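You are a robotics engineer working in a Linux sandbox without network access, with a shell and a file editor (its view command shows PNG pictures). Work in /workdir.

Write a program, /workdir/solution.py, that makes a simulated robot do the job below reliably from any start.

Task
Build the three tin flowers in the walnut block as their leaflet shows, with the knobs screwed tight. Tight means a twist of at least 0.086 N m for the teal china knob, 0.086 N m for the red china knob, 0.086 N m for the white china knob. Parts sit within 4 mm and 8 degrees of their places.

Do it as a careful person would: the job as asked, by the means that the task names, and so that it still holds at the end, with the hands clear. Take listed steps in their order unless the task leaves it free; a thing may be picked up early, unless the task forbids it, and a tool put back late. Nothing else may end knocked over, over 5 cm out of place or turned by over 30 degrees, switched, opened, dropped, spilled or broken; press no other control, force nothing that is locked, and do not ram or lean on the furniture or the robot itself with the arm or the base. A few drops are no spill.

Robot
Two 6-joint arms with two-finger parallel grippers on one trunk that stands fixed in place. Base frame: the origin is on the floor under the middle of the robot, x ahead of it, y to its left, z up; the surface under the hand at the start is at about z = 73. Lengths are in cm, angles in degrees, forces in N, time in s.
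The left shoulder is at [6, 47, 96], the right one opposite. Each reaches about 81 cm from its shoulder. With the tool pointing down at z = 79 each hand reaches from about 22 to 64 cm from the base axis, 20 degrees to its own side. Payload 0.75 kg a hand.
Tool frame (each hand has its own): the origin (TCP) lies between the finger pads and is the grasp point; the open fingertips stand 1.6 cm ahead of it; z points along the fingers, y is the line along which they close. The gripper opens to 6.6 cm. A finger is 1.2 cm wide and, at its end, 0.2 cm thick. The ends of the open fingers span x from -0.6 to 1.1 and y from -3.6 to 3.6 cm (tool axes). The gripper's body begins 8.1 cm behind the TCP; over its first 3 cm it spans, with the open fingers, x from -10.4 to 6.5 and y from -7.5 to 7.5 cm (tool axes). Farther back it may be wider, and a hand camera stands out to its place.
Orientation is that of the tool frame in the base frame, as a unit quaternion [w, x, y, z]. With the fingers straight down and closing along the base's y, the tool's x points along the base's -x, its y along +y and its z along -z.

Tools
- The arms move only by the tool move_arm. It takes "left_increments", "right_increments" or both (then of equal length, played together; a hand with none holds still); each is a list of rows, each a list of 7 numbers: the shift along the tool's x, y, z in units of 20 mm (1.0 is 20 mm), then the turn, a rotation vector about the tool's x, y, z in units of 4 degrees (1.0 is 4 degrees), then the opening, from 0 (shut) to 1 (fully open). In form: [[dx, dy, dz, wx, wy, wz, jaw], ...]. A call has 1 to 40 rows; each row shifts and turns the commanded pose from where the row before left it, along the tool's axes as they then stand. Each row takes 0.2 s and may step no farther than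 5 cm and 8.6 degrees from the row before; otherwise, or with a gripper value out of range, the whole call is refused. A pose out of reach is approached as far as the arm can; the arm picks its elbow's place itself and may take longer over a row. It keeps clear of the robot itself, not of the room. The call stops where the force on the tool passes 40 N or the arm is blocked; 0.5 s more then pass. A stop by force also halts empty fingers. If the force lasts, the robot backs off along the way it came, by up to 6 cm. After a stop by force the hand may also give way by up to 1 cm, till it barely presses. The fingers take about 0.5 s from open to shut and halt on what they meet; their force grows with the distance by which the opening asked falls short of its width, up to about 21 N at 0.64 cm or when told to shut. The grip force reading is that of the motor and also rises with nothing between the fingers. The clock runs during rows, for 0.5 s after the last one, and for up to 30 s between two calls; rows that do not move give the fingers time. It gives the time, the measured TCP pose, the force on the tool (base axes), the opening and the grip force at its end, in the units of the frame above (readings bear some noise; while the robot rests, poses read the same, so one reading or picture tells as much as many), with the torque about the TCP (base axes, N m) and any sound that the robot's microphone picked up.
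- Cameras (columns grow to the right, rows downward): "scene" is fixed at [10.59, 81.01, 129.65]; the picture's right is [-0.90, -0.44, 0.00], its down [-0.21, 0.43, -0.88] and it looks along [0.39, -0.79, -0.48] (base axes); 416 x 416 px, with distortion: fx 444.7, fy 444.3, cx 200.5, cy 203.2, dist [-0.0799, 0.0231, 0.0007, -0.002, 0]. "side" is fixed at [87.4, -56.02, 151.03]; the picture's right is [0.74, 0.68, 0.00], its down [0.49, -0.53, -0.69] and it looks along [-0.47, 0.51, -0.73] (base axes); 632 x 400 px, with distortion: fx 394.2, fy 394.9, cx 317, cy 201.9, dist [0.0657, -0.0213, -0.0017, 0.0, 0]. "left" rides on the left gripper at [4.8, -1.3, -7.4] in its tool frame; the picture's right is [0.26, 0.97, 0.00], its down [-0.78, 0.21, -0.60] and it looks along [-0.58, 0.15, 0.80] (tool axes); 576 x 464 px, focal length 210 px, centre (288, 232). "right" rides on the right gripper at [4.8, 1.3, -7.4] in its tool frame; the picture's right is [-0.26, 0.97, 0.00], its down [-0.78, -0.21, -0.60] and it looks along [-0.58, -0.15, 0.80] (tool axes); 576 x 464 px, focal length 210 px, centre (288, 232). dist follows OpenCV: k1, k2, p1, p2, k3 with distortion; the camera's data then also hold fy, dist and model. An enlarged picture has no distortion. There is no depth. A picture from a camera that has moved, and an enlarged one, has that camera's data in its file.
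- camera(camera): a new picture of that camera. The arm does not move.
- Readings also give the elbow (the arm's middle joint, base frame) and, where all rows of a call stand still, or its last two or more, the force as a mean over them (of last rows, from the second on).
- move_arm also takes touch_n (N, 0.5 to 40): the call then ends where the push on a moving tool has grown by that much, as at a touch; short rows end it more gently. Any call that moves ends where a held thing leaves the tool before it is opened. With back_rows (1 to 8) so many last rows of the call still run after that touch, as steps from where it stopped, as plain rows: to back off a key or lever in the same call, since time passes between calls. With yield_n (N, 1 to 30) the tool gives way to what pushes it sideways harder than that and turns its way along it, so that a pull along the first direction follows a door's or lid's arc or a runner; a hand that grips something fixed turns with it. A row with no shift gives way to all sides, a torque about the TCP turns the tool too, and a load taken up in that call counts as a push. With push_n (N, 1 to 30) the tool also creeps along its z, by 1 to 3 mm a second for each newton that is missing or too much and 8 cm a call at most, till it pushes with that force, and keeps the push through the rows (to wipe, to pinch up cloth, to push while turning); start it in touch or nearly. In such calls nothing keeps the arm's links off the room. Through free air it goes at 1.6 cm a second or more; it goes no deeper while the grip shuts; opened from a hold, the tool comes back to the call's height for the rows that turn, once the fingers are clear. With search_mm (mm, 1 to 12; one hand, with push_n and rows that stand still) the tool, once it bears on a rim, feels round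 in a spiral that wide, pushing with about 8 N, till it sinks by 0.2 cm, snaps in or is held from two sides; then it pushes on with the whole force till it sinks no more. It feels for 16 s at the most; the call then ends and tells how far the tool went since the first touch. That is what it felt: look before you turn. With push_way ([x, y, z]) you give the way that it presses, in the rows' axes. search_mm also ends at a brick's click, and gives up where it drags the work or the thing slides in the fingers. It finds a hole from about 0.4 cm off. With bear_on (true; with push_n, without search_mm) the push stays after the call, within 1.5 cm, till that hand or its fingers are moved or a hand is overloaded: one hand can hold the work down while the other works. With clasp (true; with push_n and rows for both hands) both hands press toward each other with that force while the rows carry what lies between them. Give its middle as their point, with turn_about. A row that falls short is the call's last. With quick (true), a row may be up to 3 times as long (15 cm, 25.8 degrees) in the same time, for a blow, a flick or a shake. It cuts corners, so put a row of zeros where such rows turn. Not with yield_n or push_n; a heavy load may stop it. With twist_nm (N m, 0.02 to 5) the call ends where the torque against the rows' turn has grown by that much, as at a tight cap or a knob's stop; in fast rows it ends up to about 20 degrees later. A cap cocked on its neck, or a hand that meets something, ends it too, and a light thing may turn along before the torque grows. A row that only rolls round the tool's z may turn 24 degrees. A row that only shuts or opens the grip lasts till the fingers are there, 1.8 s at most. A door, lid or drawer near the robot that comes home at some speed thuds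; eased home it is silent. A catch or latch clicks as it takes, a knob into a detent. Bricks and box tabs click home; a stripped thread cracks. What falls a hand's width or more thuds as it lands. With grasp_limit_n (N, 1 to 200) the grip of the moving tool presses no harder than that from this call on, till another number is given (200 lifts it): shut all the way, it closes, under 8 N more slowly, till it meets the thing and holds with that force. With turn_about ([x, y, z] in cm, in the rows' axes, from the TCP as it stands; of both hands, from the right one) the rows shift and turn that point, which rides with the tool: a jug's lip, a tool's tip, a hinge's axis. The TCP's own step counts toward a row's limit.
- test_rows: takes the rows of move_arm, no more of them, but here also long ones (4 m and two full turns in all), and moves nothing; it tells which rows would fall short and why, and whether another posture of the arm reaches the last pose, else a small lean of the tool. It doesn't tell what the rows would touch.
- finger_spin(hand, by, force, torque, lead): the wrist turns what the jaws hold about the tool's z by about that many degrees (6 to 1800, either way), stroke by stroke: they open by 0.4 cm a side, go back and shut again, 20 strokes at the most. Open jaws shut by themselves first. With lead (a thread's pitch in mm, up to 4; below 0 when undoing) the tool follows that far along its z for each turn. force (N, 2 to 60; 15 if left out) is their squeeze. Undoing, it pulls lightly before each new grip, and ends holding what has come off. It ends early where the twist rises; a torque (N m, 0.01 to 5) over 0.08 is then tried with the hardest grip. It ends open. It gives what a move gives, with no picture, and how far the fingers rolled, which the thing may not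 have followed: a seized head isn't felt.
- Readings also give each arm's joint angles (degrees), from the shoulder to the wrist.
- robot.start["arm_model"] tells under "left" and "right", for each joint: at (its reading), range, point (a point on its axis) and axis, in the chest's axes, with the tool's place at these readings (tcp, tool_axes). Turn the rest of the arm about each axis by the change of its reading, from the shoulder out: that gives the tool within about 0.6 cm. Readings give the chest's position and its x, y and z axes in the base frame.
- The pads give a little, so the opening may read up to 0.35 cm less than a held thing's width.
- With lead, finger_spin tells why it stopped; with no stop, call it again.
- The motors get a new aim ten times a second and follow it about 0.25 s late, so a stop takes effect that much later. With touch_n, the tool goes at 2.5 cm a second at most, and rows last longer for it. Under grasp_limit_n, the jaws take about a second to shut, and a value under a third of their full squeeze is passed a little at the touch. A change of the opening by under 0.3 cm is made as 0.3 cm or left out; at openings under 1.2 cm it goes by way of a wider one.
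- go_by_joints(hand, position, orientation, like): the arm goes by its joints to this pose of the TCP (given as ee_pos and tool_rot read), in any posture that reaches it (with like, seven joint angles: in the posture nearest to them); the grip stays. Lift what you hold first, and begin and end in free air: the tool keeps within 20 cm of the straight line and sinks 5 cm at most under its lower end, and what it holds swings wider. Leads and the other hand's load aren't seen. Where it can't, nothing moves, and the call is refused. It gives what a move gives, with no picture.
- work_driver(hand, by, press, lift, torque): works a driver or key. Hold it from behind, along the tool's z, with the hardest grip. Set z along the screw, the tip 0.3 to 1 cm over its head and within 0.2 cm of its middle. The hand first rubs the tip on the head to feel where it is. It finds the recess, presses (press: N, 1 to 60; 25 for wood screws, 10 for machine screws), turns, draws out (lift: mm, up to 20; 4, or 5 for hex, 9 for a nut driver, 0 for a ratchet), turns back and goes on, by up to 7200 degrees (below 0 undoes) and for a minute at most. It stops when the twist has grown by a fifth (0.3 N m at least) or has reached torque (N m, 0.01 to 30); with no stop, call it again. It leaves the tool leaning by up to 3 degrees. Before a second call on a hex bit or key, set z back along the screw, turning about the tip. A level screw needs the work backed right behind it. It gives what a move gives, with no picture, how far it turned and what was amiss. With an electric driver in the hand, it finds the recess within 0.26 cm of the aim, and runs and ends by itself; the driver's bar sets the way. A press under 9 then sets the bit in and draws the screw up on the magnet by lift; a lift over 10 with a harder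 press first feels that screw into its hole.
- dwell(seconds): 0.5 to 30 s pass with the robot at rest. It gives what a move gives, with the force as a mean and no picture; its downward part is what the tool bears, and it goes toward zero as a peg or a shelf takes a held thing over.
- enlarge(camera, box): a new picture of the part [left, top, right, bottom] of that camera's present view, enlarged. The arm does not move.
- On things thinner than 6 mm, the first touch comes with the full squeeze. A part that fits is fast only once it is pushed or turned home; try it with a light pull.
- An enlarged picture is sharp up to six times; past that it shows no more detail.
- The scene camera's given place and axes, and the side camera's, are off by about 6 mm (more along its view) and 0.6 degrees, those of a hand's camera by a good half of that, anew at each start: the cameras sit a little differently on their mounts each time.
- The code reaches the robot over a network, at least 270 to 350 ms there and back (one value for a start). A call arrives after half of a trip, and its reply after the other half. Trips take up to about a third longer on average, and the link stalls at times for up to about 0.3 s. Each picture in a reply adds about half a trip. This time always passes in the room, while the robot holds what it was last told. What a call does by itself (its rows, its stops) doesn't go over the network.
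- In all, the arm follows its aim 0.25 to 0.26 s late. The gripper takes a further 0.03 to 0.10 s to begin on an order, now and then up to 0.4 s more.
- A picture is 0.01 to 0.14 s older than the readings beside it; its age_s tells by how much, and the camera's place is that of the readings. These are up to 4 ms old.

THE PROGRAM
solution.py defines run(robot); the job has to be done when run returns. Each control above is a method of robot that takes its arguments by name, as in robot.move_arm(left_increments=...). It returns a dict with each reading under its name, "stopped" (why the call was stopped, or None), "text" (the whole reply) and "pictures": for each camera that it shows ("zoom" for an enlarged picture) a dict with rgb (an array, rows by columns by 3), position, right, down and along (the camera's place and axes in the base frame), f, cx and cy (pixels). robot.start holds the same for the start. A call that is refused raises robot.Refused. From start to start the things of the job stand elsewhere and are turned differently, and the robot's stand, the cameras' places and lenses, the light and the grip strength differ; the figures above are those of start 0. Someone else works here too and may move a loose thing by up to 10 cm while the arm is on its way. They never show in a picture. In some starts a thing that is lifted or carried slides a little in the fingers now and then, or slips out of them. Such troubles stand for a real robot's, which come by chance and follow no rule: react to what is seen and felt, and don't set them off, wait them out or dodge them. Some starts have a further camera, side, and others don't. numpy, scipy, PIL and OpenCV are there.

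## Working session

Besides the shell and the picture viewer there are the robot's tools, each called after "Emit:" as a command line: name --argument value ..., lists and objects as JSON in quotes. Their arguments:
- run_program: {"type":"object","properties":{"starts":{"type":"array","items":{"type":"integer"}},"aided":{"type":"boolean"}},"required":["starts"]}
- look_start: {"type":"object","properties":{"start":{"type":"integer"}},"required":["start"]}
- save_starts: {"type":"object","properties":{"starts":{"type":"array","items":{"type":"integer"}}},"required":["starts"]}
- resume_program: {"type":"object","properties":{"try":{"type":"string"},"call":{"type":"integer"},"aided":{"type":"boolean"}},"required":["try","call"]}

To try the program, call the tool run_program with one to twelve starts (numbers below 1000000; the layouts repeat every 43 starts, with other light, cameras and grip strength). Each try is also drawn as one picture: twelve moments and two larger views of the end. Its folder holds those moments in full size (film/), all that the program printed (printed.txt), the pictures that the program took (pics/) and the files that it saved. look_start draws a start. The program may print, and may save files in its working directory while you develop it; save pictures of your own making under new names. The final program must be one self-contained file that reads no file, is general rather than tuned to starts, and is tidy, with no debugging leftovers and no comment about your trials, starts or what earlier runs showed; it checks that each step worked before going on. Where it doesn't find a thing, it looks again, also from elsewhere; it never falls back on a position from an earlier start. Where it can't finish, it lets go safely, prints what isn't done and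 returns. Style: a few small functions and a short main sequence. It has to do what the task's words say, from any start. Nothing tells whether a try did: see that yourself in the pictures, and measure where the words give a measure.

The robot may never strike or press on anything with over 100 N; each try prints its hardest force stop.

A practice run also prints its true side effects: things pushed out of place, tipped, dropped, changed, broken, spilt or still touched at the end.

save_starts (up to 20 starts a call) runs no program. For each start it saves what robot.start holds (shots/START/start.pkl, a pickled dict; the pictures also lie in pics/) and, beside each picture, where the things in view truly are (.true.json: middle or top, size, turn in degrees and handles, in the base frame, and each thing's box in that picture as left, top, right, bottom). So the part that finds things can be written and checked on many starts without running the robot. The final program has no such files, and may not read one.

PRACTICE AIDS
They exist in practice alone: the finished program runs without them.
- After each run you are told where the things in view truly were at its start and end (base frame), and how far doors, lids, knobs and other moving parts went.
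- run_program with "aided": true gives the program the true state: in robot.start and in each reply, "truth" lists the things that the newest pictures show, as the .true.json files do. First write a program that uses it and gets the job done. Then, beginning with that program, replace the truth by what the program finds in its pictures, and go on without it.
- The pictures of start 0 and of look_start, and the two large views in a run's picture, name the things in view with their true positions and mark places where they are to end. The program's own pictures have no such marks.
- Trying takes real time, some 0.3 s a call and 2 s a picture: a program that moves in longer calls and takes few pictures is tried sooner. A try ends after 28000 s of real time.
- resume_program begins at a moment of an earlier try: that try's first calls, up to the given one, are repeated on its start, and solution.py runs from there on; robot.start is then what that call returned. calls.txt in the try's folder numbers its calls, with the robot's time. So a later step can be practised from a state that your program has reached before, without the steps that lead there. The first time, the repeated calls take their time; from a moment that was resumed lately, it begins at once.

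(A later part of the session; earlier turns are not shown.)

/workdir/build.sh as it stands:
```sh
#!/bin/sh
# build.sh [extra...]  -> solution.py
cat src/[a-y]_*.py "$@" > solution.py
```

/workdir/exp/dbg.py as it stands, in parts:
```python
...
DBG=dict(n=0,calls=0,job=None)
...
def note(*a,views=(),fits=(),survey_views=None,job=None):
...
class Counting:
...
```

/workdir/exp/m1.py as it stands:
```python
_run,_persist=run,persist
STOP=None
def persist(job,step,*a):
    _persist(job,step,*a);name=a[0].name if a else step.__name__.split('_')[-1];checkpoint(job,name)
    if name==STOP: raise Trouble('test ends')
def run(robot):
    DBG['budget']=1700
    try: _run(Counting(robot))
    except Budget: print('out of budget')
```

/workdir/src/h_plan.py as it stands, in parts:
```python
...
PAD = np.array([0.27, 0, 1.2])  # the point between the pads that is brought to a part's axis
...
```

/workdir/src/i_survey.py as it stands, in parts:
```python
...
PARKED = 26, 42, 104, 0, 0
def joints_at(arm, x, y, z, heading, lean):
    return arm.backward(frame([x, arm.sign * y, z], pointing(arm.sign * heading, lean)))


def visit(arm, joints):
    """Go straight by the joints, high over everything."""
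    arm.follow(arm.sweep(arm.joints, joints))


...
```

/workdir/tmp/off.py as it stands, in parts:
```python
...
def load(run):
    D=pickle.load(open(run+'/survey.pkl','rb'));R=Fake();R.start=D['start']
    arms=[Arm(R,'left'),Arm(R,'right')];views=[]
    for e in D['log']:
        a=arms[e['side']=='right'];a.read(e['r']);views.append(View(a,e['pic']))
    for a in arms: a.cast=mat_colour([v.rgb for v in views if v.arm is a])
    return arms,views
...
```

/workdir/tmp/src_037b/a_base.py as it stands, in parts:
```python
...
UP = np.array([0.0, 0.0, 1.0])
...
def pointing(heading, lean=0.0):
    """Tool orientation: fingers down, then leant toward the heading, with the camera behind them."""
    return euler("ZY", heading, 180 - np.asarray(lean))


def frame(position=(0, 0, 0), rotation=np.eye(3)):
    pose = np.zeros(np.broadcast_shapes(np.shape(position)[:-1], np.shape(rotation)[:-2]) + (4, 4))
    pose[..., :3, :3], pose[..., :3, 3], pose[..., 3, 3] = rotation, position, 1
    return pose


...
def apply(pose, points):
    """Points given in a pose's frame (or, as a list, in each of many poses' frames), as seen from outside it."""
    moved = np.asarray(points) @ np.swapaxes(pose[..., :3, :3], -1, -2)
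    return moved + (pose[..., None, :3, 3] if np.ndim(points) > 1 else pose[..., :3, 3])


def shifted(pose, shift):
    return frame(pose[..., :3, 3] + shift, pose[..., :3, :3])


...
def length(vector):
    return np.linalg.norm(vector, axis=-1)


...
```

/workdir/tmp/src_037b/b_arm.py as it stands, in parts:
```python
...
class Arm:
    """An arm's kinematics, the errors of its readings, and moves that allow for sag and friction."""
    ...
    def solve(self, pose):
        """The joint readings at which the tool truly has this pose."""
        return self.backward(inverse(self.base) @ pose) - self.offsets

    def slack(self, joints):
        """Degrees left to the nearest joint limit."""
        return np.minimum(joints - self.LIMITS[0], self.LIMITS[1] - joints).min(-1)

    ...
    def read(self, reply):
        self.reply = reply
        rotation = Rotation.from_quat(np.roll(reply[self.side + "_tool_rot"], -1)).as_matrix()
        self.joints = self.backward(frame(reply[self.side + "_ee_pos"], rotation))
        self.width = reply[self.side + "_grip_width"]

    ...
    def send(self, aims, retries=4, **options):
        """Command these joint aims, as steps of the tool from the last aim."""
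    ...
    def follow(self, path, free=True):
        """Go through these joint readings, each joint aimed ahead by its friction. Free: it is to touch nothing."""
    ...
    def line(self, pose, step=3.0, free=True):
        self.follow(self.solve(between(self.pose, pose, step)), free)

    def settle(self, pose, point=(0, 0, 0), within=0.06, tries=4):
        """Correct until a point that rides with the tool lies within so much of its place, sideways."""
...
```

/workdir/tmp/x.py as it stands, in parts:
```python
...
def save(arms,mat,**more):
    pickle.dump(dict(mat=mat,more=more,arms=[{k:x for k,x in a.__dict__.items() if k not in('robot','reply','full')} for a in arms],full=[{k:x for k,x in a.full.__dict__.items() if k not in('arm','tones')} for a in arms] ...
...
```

```bash
cd /workdir; cat > exp/s1.py <<'EOF'
def follow1(self, path, free=True):
    way, last, aims = np.zeros(6), self.joints.copy(), []
    short = np.abs(path[-1] - self.joints).max() < 2.5
    for joints, sag in zip(path, self.sag(path)):
        moving = np.abs(joints - last) > 0.05
        way[moving], last[moving] = np.sign(joints - last)[moving], joints[moving]
        aims.append(joints + sag + way * self.friction)
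    self.send(aims + [aims[-1]] * 2 + [aims[-1] - way * self.friction])
    if free:
        miss = path[-1] - self.joints
        if short:
            self.friction = np.clip(self.friction + 0.4 * miss * way, 0.3 * self.FRICTION, 1.6 * self.FRICTION)
            self.aim -= 0.4 * miss * np.abs(way)
        else:
            self.aim -= miss - np.clip(miss, -0.3, 0.3) * np.where(way, 0.6, 1)
def settle2(self, pose, point=(0, 0, 0), within=0.06, tries=4):
    for _ in range(tries):
        miss = apply(self.pose, point) - apply(pose, point)
        if length(miss[:2]) < within and abs(miss[2]) < 0.2:
            return
        miss = self.solve(pose) - self.joints
        self.aim -= np.clip(miss, -0.3, 0.3) * [0, .45, .45, 0, .3, 0]
        self.follow(self.solve(shifted(pose, np.outer([0.8, 0.8, 0.8, 0.4, 0], UP))))
def run(robot):
    robot=Counting(robot);arms=[Arm(robot,'left'),Arm(robot,'right')];F0,S0=Arm.follow,Arm.settle;out=[]
    for a in arms: visit(a,joints_at(a,*PARKED));a.friction=a.FRICTION.copy()
    for a in arms:
        rng=np.random.default_rng(3+a.sign);P=[]
        while len(P)<11:
            T=frame([rng.uniform(32,58),a.sign*rng.uniform(0,35),rng.uniform(94,96)],pointing(rng.uniform(-180,180),rng.uniform(-10,45)))
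            J=a.solve(T)
            if a.slack(J)>8 and a.slack(a.solve(shifted(T,UP*4)))>3: P.append(T)
        for v,(F,S) in enumerate(((F0,S0),(follow1,S0),(F0,settle2))):
            Arm.follow,Arm.settle=F,S
            for T in P:
                visit(a,a.solve(shifted(T,UP*4)));a.line(shifted(T,UP*1.5));a.line(T,1);n=DBG['calls'];e0=apply(a.pose,PAD)-apply(T,PAD)
                try: a.settle(T,PAD)
                except Trouble: pass
                e=apply(a.pose,PAD)-apply(T,PAD);out.append((v,a.sign,DBG['calls']-n,*e0,*e))
            note(v,a.side,a.friction)
        Arm.follow,Arm.settle=F0,S0;visit(a,joints_at(a,*PARKED))
    np.save('settle.npy',np.array(out))
EOF
./build.sh exp/dbg.py exp/s1.py
```

```text
(no output)
```

Emit:
run_program --starts '[242,86,107,222]'

```text
start 242: the program ran to its end; ended at 744 s after 314 calls; force stops 0; side effects: none; picture: runs/043_start242/film.png
truly, at the start (base frame, cm): walnut block middle [52.5, -5.0, 76.1], turned -90.0 degrees; middle stem middle [61.0, 26.0, 79.7], turned -90.0 degrees; leaf sleeve middle [39.5, 3.4, 75.3], turned -18.0 degrees; short green spindle middle [64.1, 31.8, 75.8], turned -117.0 degrees; copper tart tin middle [51.5, -21.7, 74.8], turned -29.0 degrees; dark pinion middle [44.2, -12.8, 74.8], turned 107.0 degrees; tall stem middle [61.0, 19.5, 81.3], turned -90.0 degrees; leaf sleeve middle [44.0, 26.4, 75.3], turned 41.0 degrees; long green spindle middle [33.9, 17.6, 77.4], turned -81.0 degrees; silver tart tin middle [63.7, -12.3, 74.8], turned 1.0 degrees; dark pinion middle [34.9, -9.0, 74.8], turned 120.0 degrees; short stem middle [61.0, 13.0, 78.1], turned -90.0 degrees; leaf sleeve middle [41.9, 14.6, 75.3], turned -165.0 degrees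; brass tart tin middle [40.9, -23.2, 74.8], turned 32.0 degrees; dark pinion middle [49.9, -34.6, 74.8], turned 151.0 degrees; teal china knob middle [37.5, -37.5, 75.3], turned 113.0 degrees
truly, at the end (base frame, cm): walnut block middle [52.5, -5.0, 76.1], turned -90.0 degrees; middle stem middle [61.0, 26.0, 79.7], turned -90.0 degrees; leaf sleeve middle [39.5, 3.4, 75.3], turned -18.0 degrees; short green spindle middle [64.1, 31.8, 75.8], turned -117.0 degrees; copper tart tin middle [51.5, -21.7, 74.8], turned -29.0 degrees; dark pinion middle [44.2, -12.8, 74.8], turned 107.0 degrees; tall stem middle [61.0, 19.5, 81.3], turned -90.0 degrees; leaf sleeve middle [44.0, 26.4, 75.3], turned 41.0 degrees; long green spindle middle [33.9, 17.6, 77.4], turned -81.0 degrees; silver tart tin middle [63.7, -12.3, 74.8], turned 1.0 degrees; dark pinion middle [34.9, -9.0, 74.8], turned 120.0 degrees; short stem middle [61.0, 13.0, 78.1], turned -90.0 degrees; leaf sleeve middle [41.9, 14.6, 75.3], turned -165.0 degrees; brass tart tin middle [40.9, -23.2, 74.8], turned 32.0 degrees; dark pinion middle [49.9, -34.6, 74.8], turned 151.0 degrees; teal china knob middle [37.5, -37.5, 75.3], turned 113.0 degrees

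start 86: the program ran to its end; ended at 818 s after 350 calls; force stops 0; side effects: none; picture: runs/043_start86/film.png
truly, at the start (base frame, cm): walnut block middle [47.5, 0.0, 76.1], turned -90.0 degrees; middle stem middle [56.0, 31.0, 79.7], turned -90.0 degrees; leaf sleeve middle [29.2, 24.6, 75.3], turned -87.0 degrees; short green spindle middle [59.2, 41.7, 73.9], turned 1.0 degrees; copper tart tin middle [49.8, -33.7, 74.8], turned -9.0 degrees; dark pinion middle [54.2, -40.5, 73.6], turned 173.0 degrees; tall stem middle [56.0, 24.5, 81.3], turned -90.0 degrees; leaf sleeve middle [52.4, 36.4, 75.3], turned 50.0 degrees; long green spindle middle [64.0, 29.3, 73.9], turned 91.0 degrees; silver tart tin middle [41.6, -23.6, 74.8], turned 162.0 degrees; dark pinion middle [41.0, -36.0, 74.8], turned -178.0 degrees; short stem middle [56.0, 18.0, 78.1], turned -90.0 degrees; leaf sleeve middle [38.8, 30.4, 75.3], turned 129.0 degrees; brass tart tin middle [61.1, -27.0, 74.5], turned -75.0 degrees; dark pinion middle [59.8, -13.3, 74.8], turned -109.0 degrees; teal china knob middle [36.1, -16.9, 75.3], turned -12.0 degrees
truly, at the end (base frame, cm): walnut block middle [47.5, 0.0, 76.1], turned -90.0 degrees; middle stem middle [56.0, 31.0, 79.7], turned -90.0 degrees; leaf sleeve middle [29.2, 24.6, 75.3], turned -87.0 degrees; short green spindle middle [59.2, 41.7, 73.9], turned 1.0 degrees; copper tart tin middle [49.8, -33.7, 74.8], turned -9.0 degrees; dark pinion middle [54.2, -40.5, 73.6], turned 173.0 degrees; tall stem middle [56.0, 24.5, 81.3], turned -90.0 degrees; leaf sleeve middle [52.4, 36.4, 75.3], turned 50.0 degrees; long green spindle middle [64.0, 29.3, 73.9], turned 91.0 degrees; silver tart tin middle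 [41.6, -23.6, 74.8], turned 162.0 degrees; dark pinion middle [41.0, -36.0, 74.8], turned -178.0 degrees; short stem middle [56.0, 18.0, 78.1], turned -90.0 degrees; leaf sleeve middle [38.8, 30.4, 75.3], turned 129.0 degrees; brass tart tin middle [61.1, -27.0, 74.5], turned -75.0 degrees; dark pinion middle [59.8, -13.3, 74.8], turned -109.0 degrees; teal china knob middle [36.1, -16.9, 75.3], turned -12.0 degrees

start 107: the program ran to its end; ended at 855 s after 363 calls; force stops 0; side effects: none; picture: runs/043_start107/film.png
truly, at the start (base frame, cm): walnut block middle [47.5, 0.0, 76.1], turned -90.0 degrees; middle stem middle [56.0, 31.0, 79.7], turned -90.0 degrees; leaf sleeve middle [36.6, 36.0, 75.3], turned 77.0 degrees; short green spindle middle [58.6, 2.1, 75.8], turned -85.0 degrees; copper tart tin middle [45.5, -37.8, 74.5], turned -34.0 degrees; dark pinion middle [33.4, -40.4, 73.6], turned 2.0 degrees; tall stem middle [56.0, 24.5, 81.3], turned -90.0 degrees; leaf sleeve middle [29.6, 2.4, 75.3], turned -97.0 degrees; long green spindle middle [58.2, 8.8, 77.4], turned -77.0 degrees; silver tart tin middle [35.8, -7.2, 74.8], turned 71.0 degrees; dark pinion middle [33.9, -14.3, 74.8], turned -127.0 degrees; short stem middle [56.0, 18.0, 78.1], turned -90.0 degrees; leaf sleeve middle [38.2, 4.7, 75.3], turned -10.0 degrees; brass tart tin middle [50.6, -28.0, 74.8], turned -72.0 degrees; dark pinion middle [31.7, -31.5, 74.8], turned -21.0 degrees; teal china knob middle [33.3, -19.1, 75.3], turned -90.0 degrees
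truly, at the end (base frame, cm): walnut block middle [47.5, 0.0, 76.1], turned -90.0 degrees; middle stem middle [56.0, 31.0, 79.7], turned -90.0 degrees; leaf sleeve middle [36.6, 36.0, 75.3], turned 77.0 degrees; short green spindle middle [58.6, 2.1, 75.8], turned -85.0 degrees; copper tart tin middle [45.5, -37.8, 74.5], turned -34.0 degrees; dark pinion middle [33.4, -40.4, 73.6], turned 2.0 degrees; tall stem middle [56.0, 24.5, 81.3], turned -90.0 degrees; leaf sleeve middle [29.6, 2.4, 75.3], turned -97.0 degrees; long green spindle middle [58.2, 8.8, 77.4], turned -77.0 degrees; silver tart tin middle [35.8, -7.2, 74.8], turned 71.0 degrees; dark pinion middle [33.9, -14.3, 74.8], turned -127.0 degrees; short stem middle [56.0, 18.0, 78.1], turned -90.0 degrees; leaf sleeve middle [38.2, 4.7, 75.3], turned -10.0 degrees; brass tart tin middle [50.6, -28.0, 74.8], turned -72.0 degrees; dark pinion middle [31.7, -31.5, 74.8], turned -21.0 degrees; teal china knob middle [33.3, -19.1, 75.3], turned -90.0 degrees

start 222: the program ran to its end; ended at 808 s after 341 calls; force stops 0; side effects: none; picture: runs/043_start222/film.png
truly, at the start (base frame, cm): walnut block middle [46.4, -16.4, 76.1], turned 8.0 degrees; middle stem middle [56.0, 21.0, 79.7], turned -90.0 degrees; leaf sleeve middle [38.0, 8.9, 75.3], turned -6.0 degrees; short green spindle middle [46.2, -7.1, 75.8], turned 123.0 degrees; copper tart tin middle [54.4, -29.0, 74.8], turned 25.0 degrees; dark pinion middle [41.6, -32.8, 74.8], turned -28.0 degrees; tall stem middle [56.0, 14.5, 81.3], turned -90.0 degrees; leaf sleeve middle [36.1, 19.9, 75.3], turned -13.0 degrees; long green spindle middle [43.1, 17.6, 77.4], turned 12.0 degrees; silver tart tin middle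 [32.0, -41.7, 74.8], turned -131.0 degrees; dark pinion middle [39.3, -40.4, 74.8], turned 147.0 degrees; short stem middle [56.0, 8.0, 78.1], turned -90.0 degrees; leaf sleeve middle [47.7, 28.9, 73.8], turned 174.0 degrees; brass tart tin middle [57.9, -39.7, 74.8], turned 158.0 degrees; dark pinion middle [48.5, -40.8, 74.8], turned 177.0 degrees; teal china knob middle [47.8, -29.6, 75.3], turned 177.0 degrees
truly, at the end (base frame, cm): walnut block middle [46.4, -16.4, 76.1], turned 8.0 degrees; middle stem middle [56.0, 21.0, 79.7], turned -90.0 degrees; leaf sleeve middle [38.0, 8.9, 75.3], turned -6.0 degrees; short green spindle middle [46.2, -7.1, 75.8], turned 123.0 degrees; copper tart tin middle [54.4, -29.0, 74.8], turned 25.0 degrees; dark pinion middle [41.6, -32.8, 74.8], turned -28.0 degrees; tall stem middle [56.0, 14.5, 81.3], turned -90.0 degrees; leaf sleeve middle [36.1, 19.9, 75.3], turned -13.0 degrees; long green spindle middle [43.1, 17.6, 77.4], turned 12.0 degrees; silver tart tin middle [32.0, -41.7, 74.8], turned -131.0 degrees; dark pinion middle [39.3, -40.4, 74.8], turned 147.0 degrees; short stem middle [56.0, 8.0, 78.1], turned -90.0 degrees; leaf sleeve middle [47.7, 28.9, 73.8], turned 174.0 degrees; brass tart tin middle [57.9, -39.7, 74.8], turned 158.0 degrees; dark pinion middle [48.5, -40.8, 74.8], turned 177.0 degrees; teal china knob middle [47.8, -29.6, 75.3], turned 177.0 degrees
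```

```bash
cd /workdir; cat > tmp/sa.py <<'EOF'
import glob,sys,numpy as np
np.set_printoptions(precision=2,suppress=True,linewidth=200)
A=[]
for f in sorted(glob.glob(f'/workdir/runs/{sys.argv[1]}*/settle.npy')):
    a=np.load(f);A.append(a);print(f.split('/')[-2],open(f.replace('settle.npy','log.txt')).read().replace('\n',' | ')[-330:])
A=np.concatenate(A)
for v in np.unique(A[:,0]):
    a=A[A[:,0]==v];xy0=np.hypot(a[:,3],a[:,4]);xy=np.hypot(a[:,6],a[:,7]);q=[50,90,97,100]
    print(int(v),len(a),'corr',a[:,2].mean().round(2),'maxed',(a[:,2]>=4).sum(),'first xy',np.percentile(xy0,q),'z',np.percentile(abs(a[:,5]),q),'| end xy',np.percentile(xy,q),'z',np.percentile(abs(a[:,8]),q))
EOF
python3 tmp/sa.py $(ls runs | tail -1 | cut -c1-3)
```

```text
043_start107 [52] 0 left [0.14 1.05 0.42 0.13 0.17 0.13]  | [116] 1 left [0.13 1.02 0.45 0.15 0.16 0.21]  | [181] 2 left [0.13 1.02 0.45 0.15 0.16 0.21]  | [240] 0 right [0.14 1.05 0.42 0.13 0.17 0.13]  | [297] 1 right [0.16 1.18 0.29 0.21 0.05 0.09]  | [362] 2 right [0.16 1.18 0.29 0.21 0.05 0.09]  | 
043_start222 [56] 0 left [0.14 1.05 0.42 0.13 0.17 0.13]  | [115] 1 left [0.2  0.89 0.4  0.09 0.14 0.17]  | [171] 2 left [0.2  0.89 0.4  0.09 0.14 0.17]  | [225] 0 right [0.14 1.05 0.42 0.13 0.17 0.13]  | [279] 1 right [0.13 1.16 0.61 0.04 0.05 0.13]  | [340] 2 right [0.13 1.16 0.61 0.04 0.05 0.13]  | 
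043_start242 [50] 0 left [0.14 1.05 0.42 0.13 0.17 0.13]  | [103] 1 left [0.17 1.04 0.64 0.14 0.25 0.19]  | [149] 2 left [0.17 1.04 0.64 0.14 0.25 0.19]  | [202] 0 right [0.14 1.05 0.42 0.13 0.17 0.13]  | [252] 1 right [0.09 0.85 0.46 0.15 0.24 0.15]  | [313] 2 right [0.09 0.85 0.46 0.15 0.24 0.15]  | 
043_start86 [57] 0 left [0.14 1.05 0.42 0.13 0.17 0.13]  | [122] 1 left [0.22 1.22 0.43 0.18 0.27 0.21]  | [185] 2 left [0.22 1.22 0.43 0.18 0.27 0.21]  | [237] 0 right [0.14 1.05 0.42 0.13 0.17 0.13]  | [286] 1 right [0.17 1.04 0.41 0.16 0.22 0.04]  | [349] 2 right [0.17 1.04 0.41 0.16 0.22 0.04]  | 
0 88 corr 1.78 maxed 21 first xy [0.08 0.16 0.19 0.25] z [0.09 0.23 0.37 0.79] | end xy [0.04 0.08 0.12 0.21] z [0.06 0.15 0.22 0.27]
1 88 corr 2.12 maxed 25 first xy [0.09 0.18 0.21 0.26] z [0.11 0.27 0.4  0.6 ] | end xy [0.05 0.12 0.18 0.28] z [0.09 0.16 0.18 0.25]
2 88 corr 2.45 maxed 38 first xy [0.09 0.19 0.22 0.32] z [0.1  0.26 0.34 0.55] | end xy [0.05 0.16 0.23 0.31] z [0.08 0.17 0.26 0.67]
```

```bash
cd /workdir; python3 final.py; ./build.sh exp/dbg.py exp/m1.py; rm -rf tmp/src_044; cp -r src tmp/src_044; df -h /workdir | tail -1; du -sh runs
```

```text
unused globals ['run']
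unused attrs set() []
1874 lines; longest 120
/dev/vda        252G   12G   70G  15% /
11G	runs
```

Emit:
run_program --starts '[216,235,238,242,241,225,266,267,269,275,279,280]' --aided true

```text
start 216: the program ran to its end; ended at 2352 s after 977 calls; force stops 0; side effects: none; picture: runs/044_start216/film.png
truly, at the start (base frame, cm): walnut block middle [42.9, -1.1, 76.1], turned 129.0 degrees; middle stem middle [56.0, 31.0, 79.7], turned -90.0 degrees; leaf sleeve middle [42.0, 33.4, 75.3], turned 127.0 degrees; short green spindle middle [32.4, 35.0, 75.8], turned 13.0 degrees; copper tart tin middle [55.0, -16.5, 74.8], turned -90.0 degrees; dark pinion middle [44.9, -20.0, 74.8], turned 80.0 degrees; tall stem middle [56.0, 24.5, 81.3], turned -90.0 degrees; leaf sleeve middle [52.1, 15.4, 75.3], turned 110.0 degrees; long green spindle middle [60.2, 15.7, 77.4], turned 29.0 degrees; silver tart tin middle [39.9, -43.0, 73.6], turned -108.0 degrees; dark pinion middle [42.5, -25.7, 74.8], turned -95.0 degrees; short stem middle [56.0, 18.0, 78.1], turned -90.0 degrees; leaf sleeve middle [38.2, 25.7, 75.3], turned 163.0 degrees; brass tart tin middle [61.0, -37.0, 74.5], turned 114.0 degrees; dark pinion middle [50.6, -43.9, 73.6], turned -60.0 degrees; teal china knob middle [58.9, -23.8, 75.3], turned 159.0 degrees
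truly, at the end (base frame, cm): walnut block middle [34.3, -3.1, 76.1], turned 94.0 degrees; middle stem middle [34.8, -10.3, 81.3], turned -87.0 degrees; leaf sleeve middle [33.9, 4.0, 80.1], turned -178.0 degrees; short green spindle middle [34.8, -10.3, 82.8], turned 69.0 degrees; copper tart tin middle [34.8, -10.3, 85.0], turned -83.0 degrees; dark pinion middle [34.4, -3.2, 88.4], turned 120.0 degrees; tall stem middle [34.3, -3.2, 82.9], turned -88.0 degrees; leaf sleeve middle [34.4, -3.2, 80.1], turned 77.0 degrees; long green spindle middle [34.4, -3.2, 84.4], turned -15.0 degrees; silver tart tin middle [34.4, -3.2, 88.2], turned 30.0 degrees; dark pinion middle [33.8, 4.0, 82.0], turned 148.0 degrees; short stem middle [33.9, 4.0, 79.7], turned -180.0 degrees; leaf sleeve middle [34.8, -10.3, 80.1], turned -58.0 degrees; brass tart tin middle [33.9, 4.0, 81.8], turned 119.0 degrees; dark pinion middle [34.8, -10.3, 85.2], turned 37.0 degrees; teal china knob middle [34.8, -10.3, 86.9], turned 155.0 degrees
Not done: the parts under the white knob are turned too far

start 235: the program ran to its end; ended at 3127 s after 1611 calls; force stops 0; side effects: none; picture: runs/044_start235/film.png
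truly, at the start (base frame, cm): walnut block middle [48.9, -9.4, 76.1], turned 159.0 degrees; middle stem middle [56.0, 26.0, 79.7], turned -90.0 degrees; leaf sleeve middle [37.9, 33.5, 74.2], turned 78.0 degrees; short green spindle middle [31.2, 2.0, 75.8], turned -4.0 degrees; copper tart tin middle [34.8, -22.2, 74.8], turned 19.0 degrees; dark pinion middle [50.8, -30.9, 74.8], turned 133.0 degrees; tall stem middle [56.0, 19.5, 81.3], turned -90.0 degrees; leaf sleeve middle [43.1, 15.7, 75.3], turned 87.0 degrees; long green spindle middle [60.4, 19.9, 77.4], turned -14.0 degrees; silver tart tin middle [49.3, -47.3, 73.6], turned 34.0 degrees; dark pinion middle [41.5, -42.7, 74.4], turned 57.0 degrees; short stem middle [56.0, 13.0, 78.1], turned -90.0 degrees; leaf sleeve middle [39.4, 7.4, 75.3], turned 178.0 degrees; brass tart tin middle [60.5, -46.3, 73.6], turned -88.0 degrees; dark pinion middle [57.0, -32.5, 74.8], turned 22.0 degrees; teal china knob middle [43.0, -27.8, 75.3], turned -55.0 degrees
truly, at the end (base frame, cm): walnut block middle [35.4, -3.4, 76.1], turned 98.0 degrees; middle stem middle [36.4, -10.5, 81.3], turned -82.0 degrees; leaf sleeve middle [28.6, -9.6, 75.0], turned 109.0 degrees; short green spindle middle [33.7, 23.8, 75.8], turned 25.0 degrees; copper tart tin middle [34.8, -22.2, 74.8], turned 19.0 degrees; dark pinion middle [50.8, -30.9, 74.8], turned 133.0 degrees; tall stem middle [35.5, -3.4, 82.9], turned -82.0 degrees; leaf sleeve middle [34.5, 3.8, 80.1], turned -40.0 degrees; long green spindle middle [60.4, 19.9, 77.4], turned -14.0 degrees; silver tart tin middle [49.3, -47.3, 73.6], turned 34.0 degrees; dark pinion middle [41.5, -42.7, 74.3], turned 59.0 degrees; short stem middle [34.5, 3.7, 79.7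], turned -82.0 degrees; leaf sleeve middle [36.4, -10.5, 80.1], turned -51.0 degrees; brass tart tin middle [60.5, -46.3, 73.6], turned -88.0 degrees; dark pinion middle [57.0, -32.5, 74.8], turned 22.0 degrees; teal china knob middle [43.0, -27.8, 75.3], turned -55.0 degrees
Trouble: the tall stem slides in the fingers
Trouble: the short flower's leaf sleeve is not on its seat
Trouble: no arm gets there without touching something
Trouble: no arm gets there without touching something
Trouble: no arm gets there without touching something
Trouble: no arm gets there without touching something
Trouble: no arm gets there without touching something
Trouble: no arm gets there without touching something
Trouble: no arm gets there without touching something
Stopped, because a step failed again and again. Not done: tall flower's leaf sleeve, middle flower's spindle, tall flower's spindle, brass tin, copper tin, silver tin, short flower's pinion, middle flower's pinion, tall flower's pinion, white knob, teal knob, red knob

start 238: the program ran to its end; ended at 2393 s after 1044 calls; force stops 0; side effects: none; picture: runs/044_start238/film.png
truly, at the start (base frame, cm): walnut block middle [43.3, -1.1, 76.1], turned -180.0 degrees; middle stem middle [56.0, 36.0, 79.7], turned -90.0 degrees; leaf sleeve middle [32.4, 7.9, 75.3], turned 3.0 degrees; short green spindle middle [51.6, 39.8, 75.8], turned 20.0 degrees; copper tart tin middle [59.4, -29.8, 74.8], turned 55.0 degrees; dark pinion middle [58.4, -0.6, 74.8], turned 148.0 degrees; tall stem middle [56.0, 29.5, 81.3], turned -90.0 degrees; leaf sleeve middle [56.6, 17.7, 75.3], turned 113.0 degrees; long green spindle middle [44.4, 21.8, 77.4], turned -68.0 degrees; silver tart tin middle [36.6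, -10.4, 74.8], turned 102.0 degrees; dark pinion middle [29.5, -19.0, 74.8], turned 32.0 degrees; short stem middle [56.0, 23.0, 78.1], turned -90.0 degrees; leaf sleeve middle [37.8, 11.9, 75.3], turned -16.0 degrees; brass tart tin middle [41.4, -32.7, 74.5], turned -29.0 degrees; dark pinion middle [58.4, -12.3, 74.8], turned -3.0 degrees; teal china knob middle [47.9, -9.9, 75.3], turned -90.0 degrees
truly, at the end (base frame, cm): walnut block middle [33.8, -2.9, 76.1], turned -92.0 degrees; middle stem middle [34.1, 4.3, 81.3], turned 178.0 degrees; leaf sleeve middle [33.6, -10.1, 80.1], turned 115.0 degrees; short green spindle middle [34.1, 4.3, 82.8], turned 11.0 degrees; copper tart tin middle [34.0, 4.3, 85.0], turned 88.0 degrees; dark pinion middle [33.8, -2.9, 88.4], turned -150.0 degrees; tall stem middle [33.8, -2.9, 82.9], turned -91.0 degrees; leaf sleeve middle [33.8, -2.9, 80.1], turned 70.0 degrees; long green spindle middle [33.8, -2.9, 84.4], turned -98.0 degrees; silver tart tin middle [33.8, -2.9, 88.2], turned 30.0 degrees; dark pinion middle [33.6, -10.1, 82.0], turned 24.0 degrees; short stem middle [33.6, -10.1, 79.7], turned 177.0 degrees; leaf sleeve middle [34.1, 4.3, 80.1], turned -66.0 degrees; brass tart tin middle [33.6, -10.1, 81.8], turned 85.0 degrees; dark pinion middle [34.1, 4.3, 85.2], turned 27.0 degrees; teal china knob middle [34.1, 4.3, 86.9], turned -91.0 degrees
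Trouble: the block is not where it should be

start 242: the program ran to its end; ended at 2526 s after 1126 calls; force stops 0; side effects: none; picture: runs/044_start242/film.png
truly, at the start (base frame, cm): walnut block middle [52.5, -5.0, 76.1], turned -90.0 degrees; middle stem middle [61.0, 26.0, 79.7], turned -90.0 degrees; leaf sleeve middle [39.5, 3.4, 75.3], turned -18.0 degrees; short green spindle middle [64.1, 31.8, 75.8], turned -117.0 degrees; copper tart tin middle [51.5, -21.7, 74.8], turned -29.0 degrees; dark pinion middle [44.2, -12.8, 74.8], turned 107.0 degrees; tall stem middle [61.0, 19.5, 81.3], turned -90.0 degrees; leaf sleeve middle [44.0, 26.4, 75.3], turned 41.0 degrees; long green spindle middle [33.9, 17.6, 77.4], turned -81.0 degrees; silver tart tin middle [63.7, -12.3, 74.8], turned 1.0 degrees; dark pinion middle [34.9, -9.0, 74.8], turned 120.0 degrees; short stem middle [61.0, 13.0, 78.1], turned -90.0 degrees; leaf sleeve middle [41.9, 14.6, 75.3], turned -165.0 degrees; brass tart tin middle [40.9, -23.2, 74.8], turned 32.0 degrees; dark pinion middle [49.9, -34.6, 74.8], turned 151.0 degrees; teal china knob middle [37.5, -37.5, 75.3], turned 113.0 degrees
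truly, at the end (base frame, cm): walnut block middle [39.5, -3.4, 76.1], turned -92.0 degrees; middle stem middle [39.6, 3.8, 81.3], turned 178.0 degrees; leaf sleeve middle [39.7, 3.9, 80.1], turned 114.0 degrees; short green spindle middle [39.7, 3.8, 82.8], turned -166.0 degrees; copper tart tin middle [39.6, 3.8, 85.0], turned 118.0 degrees; dark pinion middle [39.4, -3.4, 88.4], turned -179.0 degrees; tall stem middle [39.4, -3.4, 82.9], turned -93.0 degrees; leaf sleeve middle [39.2, -10.6, 80.1], turned 118.0 degrees; long green spindle middle [39.4, -3.4, 84.4], turned -149.0 degrees; silver tart tin middle [39.4, -3.4, 88.2], turned 31.0 degrees; dark pinion middle [39.2, -10.6, 82.0], turned -2.0 degrees; short stem middle [39.2, -10.5, 79.7], turned 178.0 degrees; leaf sleeve middle [39.5, -3.4, 80.1], turned -113.0 degrees; brass tart tin middle [39.2, -10.6, 81.8], turned -33.0 degrees; dark pinion middle [39.6, 3.8, 85.2], turned 89.0 degrees; teal china knob middle [39.6, 3.8, 86.9], turned -150.0 degrees
Trouble: stopped in row 8 (right hand): the held thing left the tool; the commanded pose is now the measured one
Trouble: the silver tin slides in the fingers

start 241: the program ran to its end; ended at 2076 s after 914 calls; force stops 0; side effects: none; picture: runs/044_start241/film.png
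truly, at the start (base frame, cm): walnut block middle [41.9, -10.2, 76.1], turned -26.0 degrees; middle stem middle [56.0, 21.0, 79.7], turned -90.0 degrees; leaf sleeve middle [39.7, 24.7, 75.3], turned -49.0 degrees; short green spindle middle [35.0, 1.6, 75.8], turned -77.0 degrees; copper tart tin middle [59.4, -43.7, 74.8], turned 57.0 degrees; dark pinion middle [33.7, -40.7, 74.8], turned -171.0 degrees; tall stem middle [56.0, 14.5, 81.3], turned -90.0 degrees; leaf sleeve middle [52.4, 10.3, 75.3], turned 85.0 degrees; long green spindle middle [58.7, -8.0, 77.4], turned 174.0 degrees; silver tart tin middle [39.7, -28.9, 74.8], turned -99.0 degrees; dark pinion middle [40.2, -36.8, 74.8], turned -102.0 degrees; short stem middle [56.0, 8.0, 78.1], turned -90.0 degrees; leaf sleeve middle [32.6, 26.9, 75.3], turned -37.0 degrees; brass tart tin middle [49.8, -36.4, 74.8], turned 94.0 degrees; dark pinion middle [46.1, -46.8, 74.8], turned 66.0 degrees; teal china knob middle [48.6, -24.4, 75.3], turned -19.0 degrees
truly, at the end (base frame, cm): walnut block middle [34.4, -3.2, 76.1], turned -85.0 degrees; middle stem middle [33.8, 4.0, 81.3], turned -86.0 degrees; leaf sleeve middle [33.8, 4.0, 80.1], turned -60.0 degrees; short green spindle middle [33.8, 3.9, 82.8], turned -153.0 degrees; copper tart tin middle [33.8, 3.9, 85.0], turned 5.0 degrees; dark pinion middle [34.5, -3.2, 88.4], turned -142.0 degrees; tall stem middle [34.4, -3.2, 82.9], turned -176.0 degrees; leaf sleeve middle [34.4, -3.2, 80.1], turned 77.0 degrees; long green spindle middle [34.5, -3.2, 84.4], turned 173.0 degrees; silver tart tin middle [34.5, -3.2, 88.2], turned -82.0 degrees; dark pinion middle [33.8, 3.9, 85.2], turned -25.0 degrees; short stem middle [35.0, -10.4,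 79.7], turned -176.0 degrees; leaf sleeve middle [35.0, -10.4, 80.1], turned 126.0 degrees; brass tart tin middle [35.0, -10.4, 81.8], turned 125.0 degrees; dark pinion middle [35.0, -10.4, 82.0], turned 125.0 degrees; teal china knob middle [33.8, 4.0, 86.9], turned -17.0 degrees
Trouble: the middle flower's leaf sleeve is not where it was

start 225: the program ran to its end; ended at 1939 s after 831 calls; force stops 0; side effects: none; picture: runs/044_start225/film.png
truly, at the start (base frame, cm): walnut block middle [53.5, -7.6, 76.1], turned -178.0 degrees; middle stem middle [61.0, 31.0, 79.7], turned -90.0 degrees; leaf sleeve middle [44.3, 37.9, 74.1], turned -3.0 degrees; short green spindle middle [65.1, 24.6, 75.8], turned -127.0 degrees; copper tart tin middle [51.3, -42.4, 73.6], turned -165.0 degrees; dark pinion middle [38.7, -32.9, 74.8], turned -135.0 degrees; tall stem middle [61.0, 24.5, 81.3], turned -90.0 degrees; leaf sleeve middle [35.4, 6.8, 75.3], turned 120.0 degrees; long green spindle middle [62.9, 35.9, 77.4], turned 119.0 degrees; silver tart tin middle [60.2, -27.5, 74.8], turned -90.0 degrees; dark pinion middle [58.6, -15.6, 74.8], turned -170.0 degrees; short stem middle [61.0, 18.0, 78.1], turned -90.0 degrees; leaf sleeve middle [46.3, 17.4, 75.3], turned -83.0 degrees; brass tart tin middle [50.8, -31.9, 74.8], turned -89.0 degrees; dark pinion middle [53.5, -17.7, 74.8], turned -106.0 degrees; teal china knob middle [38.5, -5.1, 75.3], turned -50.0 degrees
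truly, at the end (base frame, cm): walnut block middle [38.8, -3.1, 76.1], turned -93.0 degrees; middle stem middle [39.1, 4.1, 81.3], turned 0.0 degrees; leaf sleeve middle [38.8, -3.2, 80.1], turned 67.0 degrees; short green spindle middle [39.0, 4.0, 82.8], turned -165.0 degrees; copper tart tin middle [39.0, 4.0, 85.0], turned 60.0 degrees; dark pinion middle [39.0, 4.0, 85.2], turned -177.0 degrees; tall stem middle [38.8, -3.1, 82.9], turned -91.0 degrees; leaf sleeve middle [38.5, -10.3, 80.1], turned 119.0 degrees; long green spindle middle [38.8, -3.2, 84.4], turned 46.0 degrees; silver tart tin middle [38.8, -3.2, 88.2], turned -66.0 degrees; dark pinion middle [38.8, -3.2, 88.4], turned -66.0 degrees; short stem middle [38.4, -10.3, 79.7], turned 174.0 degrees; leaf sleeve middle [39.0, 4.1, 80.1], turned -66.0 degrees; brass tart tin middle [38.5, -10.3, 81.8], turned -29.0 degrees; dark pinion middle [38.5, -10.3, 82.0], turned -119.0 degrees; teal china knob middle [39.1, 4.1, 86.9], turned -145.0 degrees

start 266: the program ran to its end; ended at 2330 s after 988 calls; force stops 0; side effects: none; picture: runs/044_start266/film.png
truly, at the start (base frame, cm): walnut block middle [51.7, -10.3, 76.1], turned -91.0 degrees; middle stem middle [60.5, 20.6, 79.7], turned -91.0 degrees; leaf sleeve middle [47.1, 22.9, 75.3], turned 37.0 degrees; short green spindle middle [39.5, -2.2, 75.8], turned -3.0 degrees; copper tart tin middle [61.3, -29.5, 74.8], turned 95.0 degrees; dark pinion middle [45.0, -34.8, 74.8], turned -9.0 degrees; tall stem middle [60.5, 14.1, 81.3], turned -91.0 degrees; leaf sleeve middle [62.4, -6.7, 75.3], turned -58.0 degrees; long green spindle middle [34.3, 16.2, 77.4], turned 48.0 degrees; silver tart tin middle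 [51.5, -37.7, 74.8], turned 80.0 degrees; dark pinion middle [47.2, -46.4, 74.8], turned 107.0 degrees; short stem middle [60.4, 7.6, 78.1], turned -91.0 degrees; leaf sleeve middle [50.6, 7.3, 75.3], turned -16.0 degrees; brass tart tin middle [67.9, -48.0, 73.6], turned -171.0 degrees; dark pinion middle [58.6, -48.1, 74.3], turned 9.0 degrees; teal china knob middle [45.9, -48.7, 74.3], turned -174.0 degrees
truly, at the end (base frame, cm): walnut block middle [38.9, -3.8, 76.1], turned -90.0 degrees; middle stem middle [38.9, 3.4, 81.3], turned -93.0 degrees; leaf sleeve middle [38.9, -11.0, 80.1], turned 121.0 degrees; short green spindle middle [38.9, 3.4, 82.8], turned -65.0 degrees; copper tart tin middle [38.9, 3.4, 85.0], turned 179.0 degrees; dark pinion middle [38.9, -11.0, 82.0], turned -151.0 degrees; tall stem middle [38.9, -3.8, 82.9], turned -87.0 degrees; leaf sleeve middle [38.9, -3.8, 80.1], turned -108.0 degrees; long green spindle middle [38.9, -3.8, 84.4], turned 13.0 degrees; silver tart tin middle [38.9, -3.8, 88.2], turned -122.0 degrees; dark pinion middle [38.9, 3.4, 85.2], turned -91.0 degrees; short stem middle [38.9, -11.0, 79.7], turned 180.0 degrees; leaf sleeve middle [38.9, 3.4, 80.1], turned -65.0 degrees; brass tart tin middle [38.9, -11.0, 81.8], turned 0.0 degrees; dark pinion middle [38.9, -3.8, 88.4], turned 58.0 degrees; teal china knob middle [38.9, 3.4, 86.9], turned -126.0 degrees
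Trouble: the middle flower's leaf sleeve is not where it was

start 267: the program ran to its end; ended at 2865 s after 1238 calls; force stops 0; side effects: none; picture: runs/044_start267/film.png
truly, at the start (base frame, cm): walnut block middle [47.5, 0.0, 76.1], turned -90.0 degrees; middle stem middle [56.0, 31.0, 79.7], turned -90.0 degrees; leaf sleeve middle [29.9, 10.5, 75.3], turned 70.0 degrees; short green spindle middle [67.7, 28.9, 73.9], turned -81.0 degrees; copper tart tin middle [30.8, -28.9, 74.8], turned 87.0 degrees; dark pinion middle [32.4, -0.6, 74.8], turned -58.0 degrees; tall stem middle [56.0, 24.5, 81.3], turned -90.0 degrees; leaf sleeve middle [47.7, 24.3, 75.3], turned 45.0 degrees; long green spindle middle [56.6, 6.7, 77.4], turned -75.0 degrees; silver tart tin middle [47.3, -40.8, 73.6], turned 34.0 degrees; dark pinion middle [63.4, -31.1, 73.6], turned 137.0 degrees; short stem middle [56.0, 18.0, 78.1], turned -90.0 degrees; leaf sleeve middle [41.3, 34.2, 75.3], turned -68.0 degrees; brass tart tin middle [40.6, -18.1, 74.8], turned 122.0 degrees; dark pinion middle [39.1, -8.9, 74.8], turned -83.0 degrees; teal china knob middle [55.5, -3.8, 75.3], turned 174.0 degrees
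truly, at the end (base frame, cm): walnut block middle [34.1, -3.0, 76.1], turned -89.0 degrees; middle stem middle [34.0, 4.3, 81.3], turned -89.0 degrees; leaf sleeve middle [34.1, -3.0, 80.1], turned -110.0 degrees; short green spindle middle [34.0, 4.3, 82.8], turned 11.0 degrees; copper tart tin middle [34.0, 4.3, 85.0], turned -59.0 degrees; dark pinion middle [34.0, 4.3, 85.2], turned 1.0 degrees; tall stem middle [34.1, -3.0, 82.9], turned -2.0 degrees; leaf sleeve middle [34.2, -10.2, 80.1], turned 119.0 degrees; long green spindle middle [34.1, -3.0, 84.4], turned -119.0 degrees; silver tart tin middle [34.1, -3.0, 88.2], turned 92.0 degrees; dark pinion middle [34.1, -3.0, 88.4], turned -148.0 degrees; short stem middle [34.2, -10.2, 79.7], turned 179.0 degrees; leaf sleeve middle [34.1, 4.3, 80.1], turned -63.0 degrees; brass tart tin middle [34.2, -10.2, 81.8], turned 57.0 degrees; dark pinion middle [34.2, -10.2, 82.0], turned 175.0 degrees; teal china knob middle [34.0, 4.3, 86.9], turned 159.0 degrees
Trouble: the hand does not get to its place
Trouble: the middle flower's spindle is not where it was

start 269: the program ran to its end; ended at 1934 s after 835 calls; force stops 0; side effects: none; picture: runs/044_start269/film.png
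truly, at the start (base frame, cm): walnut block middle [47.5, -10.0, 76.1], turned -90.0 degrees; middle stem middle [56.0, 21.0, 79.7], turned -90.0 degrees; leaf sleeve middle [56.3, 2.3, 75.3], turned -110.0 degrees; short green spindle middle [60.3, 18.7, 75.8], turned -128.0 degrees; copper tart tin middle [57.4, -26.8, 74.8], turned -81.0 degrees; dark pinion middle [31.0, -12.5, 74.8], turned -129.0 degrees; tall stem middle [56.0, 14.5, 81.3], turned -90.0 degrees; leaf sleeve middle [31.4, 3.4, 75.3], turned -158.0 degrees; long green spindle middle [46.9, 24.5, 77.4], turned 10.0 degrees; silver tart tin middle [49.5, -37.8, 74.8], turned 135.0 degrees; dark pinion middle [62.3, -46.1, 73.6], turned 94.0 degrees; short stem middle [56.0, 8.0, 78.1], turned -90.0 degrees; leaf sleeve middle [37.1, -6.0, 75.3], turned 40.0 degrees; brass tart tin middle [49.4, -54.4, 73.6], turned 160.0 degrees; dark pinion middle [41.0, -30.9, 74.8], turned 162.0 degrees; teal china knob middle [33.2, -21.4, 75.3], turned 40.0 degrees
truly, at the end (base frame, cm): walnut block middle [34.4, -3.3, 76.1], turned -90.0 degrees; middle stem middle [34.3, 3.9, 81.3], turned -89.0 degrees; leaf sleeve middle [34.3, -3.3, 80.1], turned -107.0 degrees; short green spindle middle [34.3, 3.9, 82.8], turned -162.0 degrees; copper tart tin middle [34.3, 3.9, 85.0], turned -59.0 degrees; dark pinion middle [34.3, 3.9, 85.2], turned 149.0 degrees; tall stem middle [34.3, -3.3, 82.9], turned -180.0 degrees; leaf sleeve middle [34.3, 3.9, 80.1], turned -63.0 degrees; long green spindle middle [34.3, -3.2, 84.4], turned -15.0 degrees; silver tart tin middle [34.3, -3.3, 88.2], turned -176.0 degrees; dark pinion middle [34.3, -3.2, 88.4], turned 122.0 degrees; short stem middle [34.4, -10.5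, 79.7], turned 177.0 degrees; leaf sleeve middle [34.4, -10.5, 80.1], turned 119.0 degrees; brass tart tin middle [34.4, -10.5, 81.8], turned 148.0 degrees; dark pinion middle [34.4, -10.5, 82.0], turned -32.0 degrees; teal china knob middle [34.3, 3.9, 86.9], turned -26.0 degrees

start 275: the program ran to its end; ended at 2271 s after 957 calls; force stops 0; side effects: none; picture: runs/044_start275/film.png
truly, at the start (base frame, cm): walnut block middle [47.5, 0.0, 76.1], turned -90.0 degrees; middle stem middle [56.0, 31.0, 79.7], turned -90.0 degrees; leaf sleeve middle [40.5, 22.7, 75.3], turned -38.0 degrees; short green spindle middle [29.6, 12.4, 75.8], turned -118.0 degrees; copper tart tin middle [46.5, -16.1, 74.8], turned -19.0 degrees; dark pinion middle [54.9, -2.2, 74.8], turned -118.0 degrees; tall stem middle [56.0, 24.5, 81.3], turned -90.0 degrees; leaf sleeve middle [32.9, 24.0, 75.3], turned 118.0 degrees; long green spindle middle [56.8, 13.3, 77.4], turned -17.0 degrees; silver tart tin middle [45.2, -37.9, 74.4], turned 144.0 degrees; dark pinion middle [31.4, -22.0, 74.8], turned -2.0 degrees; short stem middle [56.0, 18.0, 78.1], turned -90.0 degrees; leaf sleeve middle [48.7, 36.6, 75.3], turned 66.0 degrees; brass tart tin middle [57.8, -36.8, 74.8], turned -146.0 degrees; dark pinion middle [56.8, -22.4, 74.8], turned -106.0 degrees; teal china knob middle [30.2, -34.1, 75.3], turned 50.0 degrees
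truly, at the end (base frame, cm): walnut block middle [33.8, -3.1, 76.1], turned -90.0 degrees; middle stem middle [33.8, 4.1, 81.3], turned -178.0 degrees; leaf sleeve middle [33.8, 4.1, 80.1], turned -63.0 degrees; short green spindle middle [33.7, 4.1, 82.8], turned -117.0 degrees; copper tart tin middle [33.7, 4.1, 85.0], turned 0.0 degrees; dark pinion middle [33.8, -3.1, 88.4], turned -125.0 degrees; tall stem middle [33.8, -3.1, 82.9], turned -90.0 degrees; leaf sleeve middle [33.8, -3.1, 80.1], turned -109.0 degrees; long green spindle middle [33.8, -3.1, 84.4], turned -46.0 degrees; silver tart tin middle [33.8, -3.1, 88.2], turned -153.0 degrees; dark pinion middle [33.8, 4.1, 85.2], turned -31.0 degrees; short stem middle [33.8, -10.3, 79.7], turned -178.0 degrees; leaf sleeve middle [33.9, -10.3, 80.1], turned 122.0 degrees; brass tart tin middle [33.9, -10.3, 81.8], turned -89.0 degrees; dark pinion middle [33.9, -10.3, 82.0], turned -60.0 degrees; teal china knob middle [33.8, 4.1, 86.9], turned 152.0 degrees
Trouble: the block is not where it should be

start 279: the program ran to its end; ended at 1979 s after 814 calls; force stops 0; side effects: none; picture: runs/044_start279/film.png
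truly, at the start (base frame, cm): walnut block middle [47.5, 0.0, 76.1], turned -90.0 degrees; middle stem middle [56.0, 31.0, 79.7], turned -90.0 degrees; leaf sleeve middle [36.6, 36.0, 75.3], turned 77.0 degrees; short green spindle middle [58.6, 2.1, 75.8], turned -85.0 degrees; copper tart tin middle [45.5, -37.8, 74.5], turned -34.0 degrees; dark pinion middle [33.4, -40.4, 73.6], turned 2.0 degrees; tall stem middle [56.0, 24.5, 81.3], turned -90.0 degrees; leaf sleeve middle [29.6, 2.4, 75.3], turned -97.0 degrees; long green spindle middle [58.2, 8.8, 77.4], turned -77.0 degrees; silver tart tin middle [35.8, -7.2, 74.8], turned 71.0 degrees; dark pinion middle [33.9, -14.3, 74.8], turned -127.0 degrees; short stem middle [56.0, 18.0, 78.1], turned -90.0 degrees; leaf sleeve middle [38.2, 4.7, 75.3], turned -10.0 degrees; brass tart tin middle [50.6, -28.0, 74.8], turned -72.0 degrees; dark pinion middle [31.7, -31.5, 74.8], turned -21.0 degrees; teal china knob middle [33.3, -19.1, 75.3], turned -90.0 degrees
truly, at the end (base frame, cm): walnut block middle [34.4, -2.6, 76.1], turned -89.0 degrees; middle stem middle [34.2, 4.6, 81.3], turned -90.0 degrees; leaf sleeve middle [34.6, -9.8, 80.1], turned 120.0 degrees; short green spindle middle [34.2, 4.6, 82.8], turned -83.0 degrees; copper tart tin middle [34.2, 4.5, 85.0], turned 63.0 degrees; dark pinion middle [34.2, 4.5, 85.2], turned -178.0 degrees; tall stem middle [34.4, -2.6, 82.9], turned -88.0 degrees; leaf sleeve middle [34.4, -2.7, 80.1], turned 73.0 degrees; long green spindle middle [34.4, -2.6, 84.4], turned -105.0 degrees; silver tart tin middle [34.4, -2.6, 88.2], turned 93.0 degrees; dark pinion middle [34.4, -2.6, 88.4], turned -116.0 degrees; short stem middle [34.6, -9.8, 79.7],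 turned -179.0 degrees; leaf sleeve middle [34.2, 4.5, 80.1], turned -61.0 degrees; brass tart tin middle [34.6, -9.8, 81.8], turned -60.0 degrees; dark pinion middle [34.5, -9.8, 82.0], turned 175.0 degrees; teal china knob middle [34.2, 4.6, 86.9], turned -151.0 degrees

start 280: the program ran to its end; ended at 2145 s after 889 calls; force stops 0; side effects: none; picture: runs/044_start280/film.png
truly, at the start (base frame, cm): walnut block middle [52.5, 5.0, 76.1], turned -90.0 degrees; middle stem middle [61.0, 36.0, 79.7], turned -90.0 degrees; leaf sleeve middle [45.9, 21.7, 75.3], turned 12.0 degrees; short green spindle middle [38.8, 21.7, 75.8], turned 163.0 degrees; copper tart tin middle [36.3, -7.8, 74.8], turned -131.0 degrees; dark pinion middle [65.2, -23.8, 74.8], turned 158.0 degrees; tall stem middle [61.0, 29.5, 81.3], turned -90.0 degrees; leaf sleeve middle [49.6, 44.7, 73.8], turned -162.0 degrees; long green spindle middle [64.0, 7.6, 77.4], turned 27.0 degrees; silver tart tin middle [37.5, -21.0, 74.8], turned 9.0 degrees; dark pinion middle [52.6, -28.8, 74.8], turned 114.0 degrees; short stem middle [61.0, 23.0, 78.1], turned -90.0 degrees; leaf sleeve middle [34.6, 11.8, 75.3], turned -94.0 degrees; brass tart tin middle [58.8, -17.9, 74.8], turned 101.0 degrees; dark pinion middle [34.0, -14.7, 74.8], turned 2.0 degrees; teal china knob middle [50.1, -10.6, 75.3], turned 177.0 degrees
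truly, at the end (base frame, cm): walnut block middle [39.3, -2.4, 76.1], turned -89.0 degrees; middle stem middle [39.2, 4.8, 81.3], turned 179.0 degrees; leaf sleeve middle [39.4, -9.7, 80.1], turned 114.0 degrees; short green spindle middle [39.2, 4.7, 82.8], turned 44.0 degrees; copper tart tin middle [39.2, 4.8, 85.0], turned -180.0 degrees; dark pinion middle [39.3, -2.4, 88.4], turned -176.0 degrees; tall stem middle [39.3, -2.4, 82.9], turned -87.0 degrees; leaf sleeve middle [39.3, -2.4, 80.1], turned 73.0 degrees; long green spindle middle [39.3, -2.4, 84.4], turned 27.0 degrees; silver tart tin middle [39.3, -2.4, 88.2], turned 94.0 degrees; dark pinion middle [39.4, -9.6, 82.0], turned 122.0 degrees; short stem middle [39.4, -9.6, 79.7], turned -176.0 degrees; leaf sleeve middle [39.2, 4.8, 80.1], turned 117.0 degrees; brass tart tin middle [39.5, -9.6, 81.8], turned -148.0 degrees; dark pinion middle [39.2, 4.8, 85.2], turned -149.0 degrees; teal china knob middle [39.2, 4.8, 86.9], turned 139.0 degrees
```

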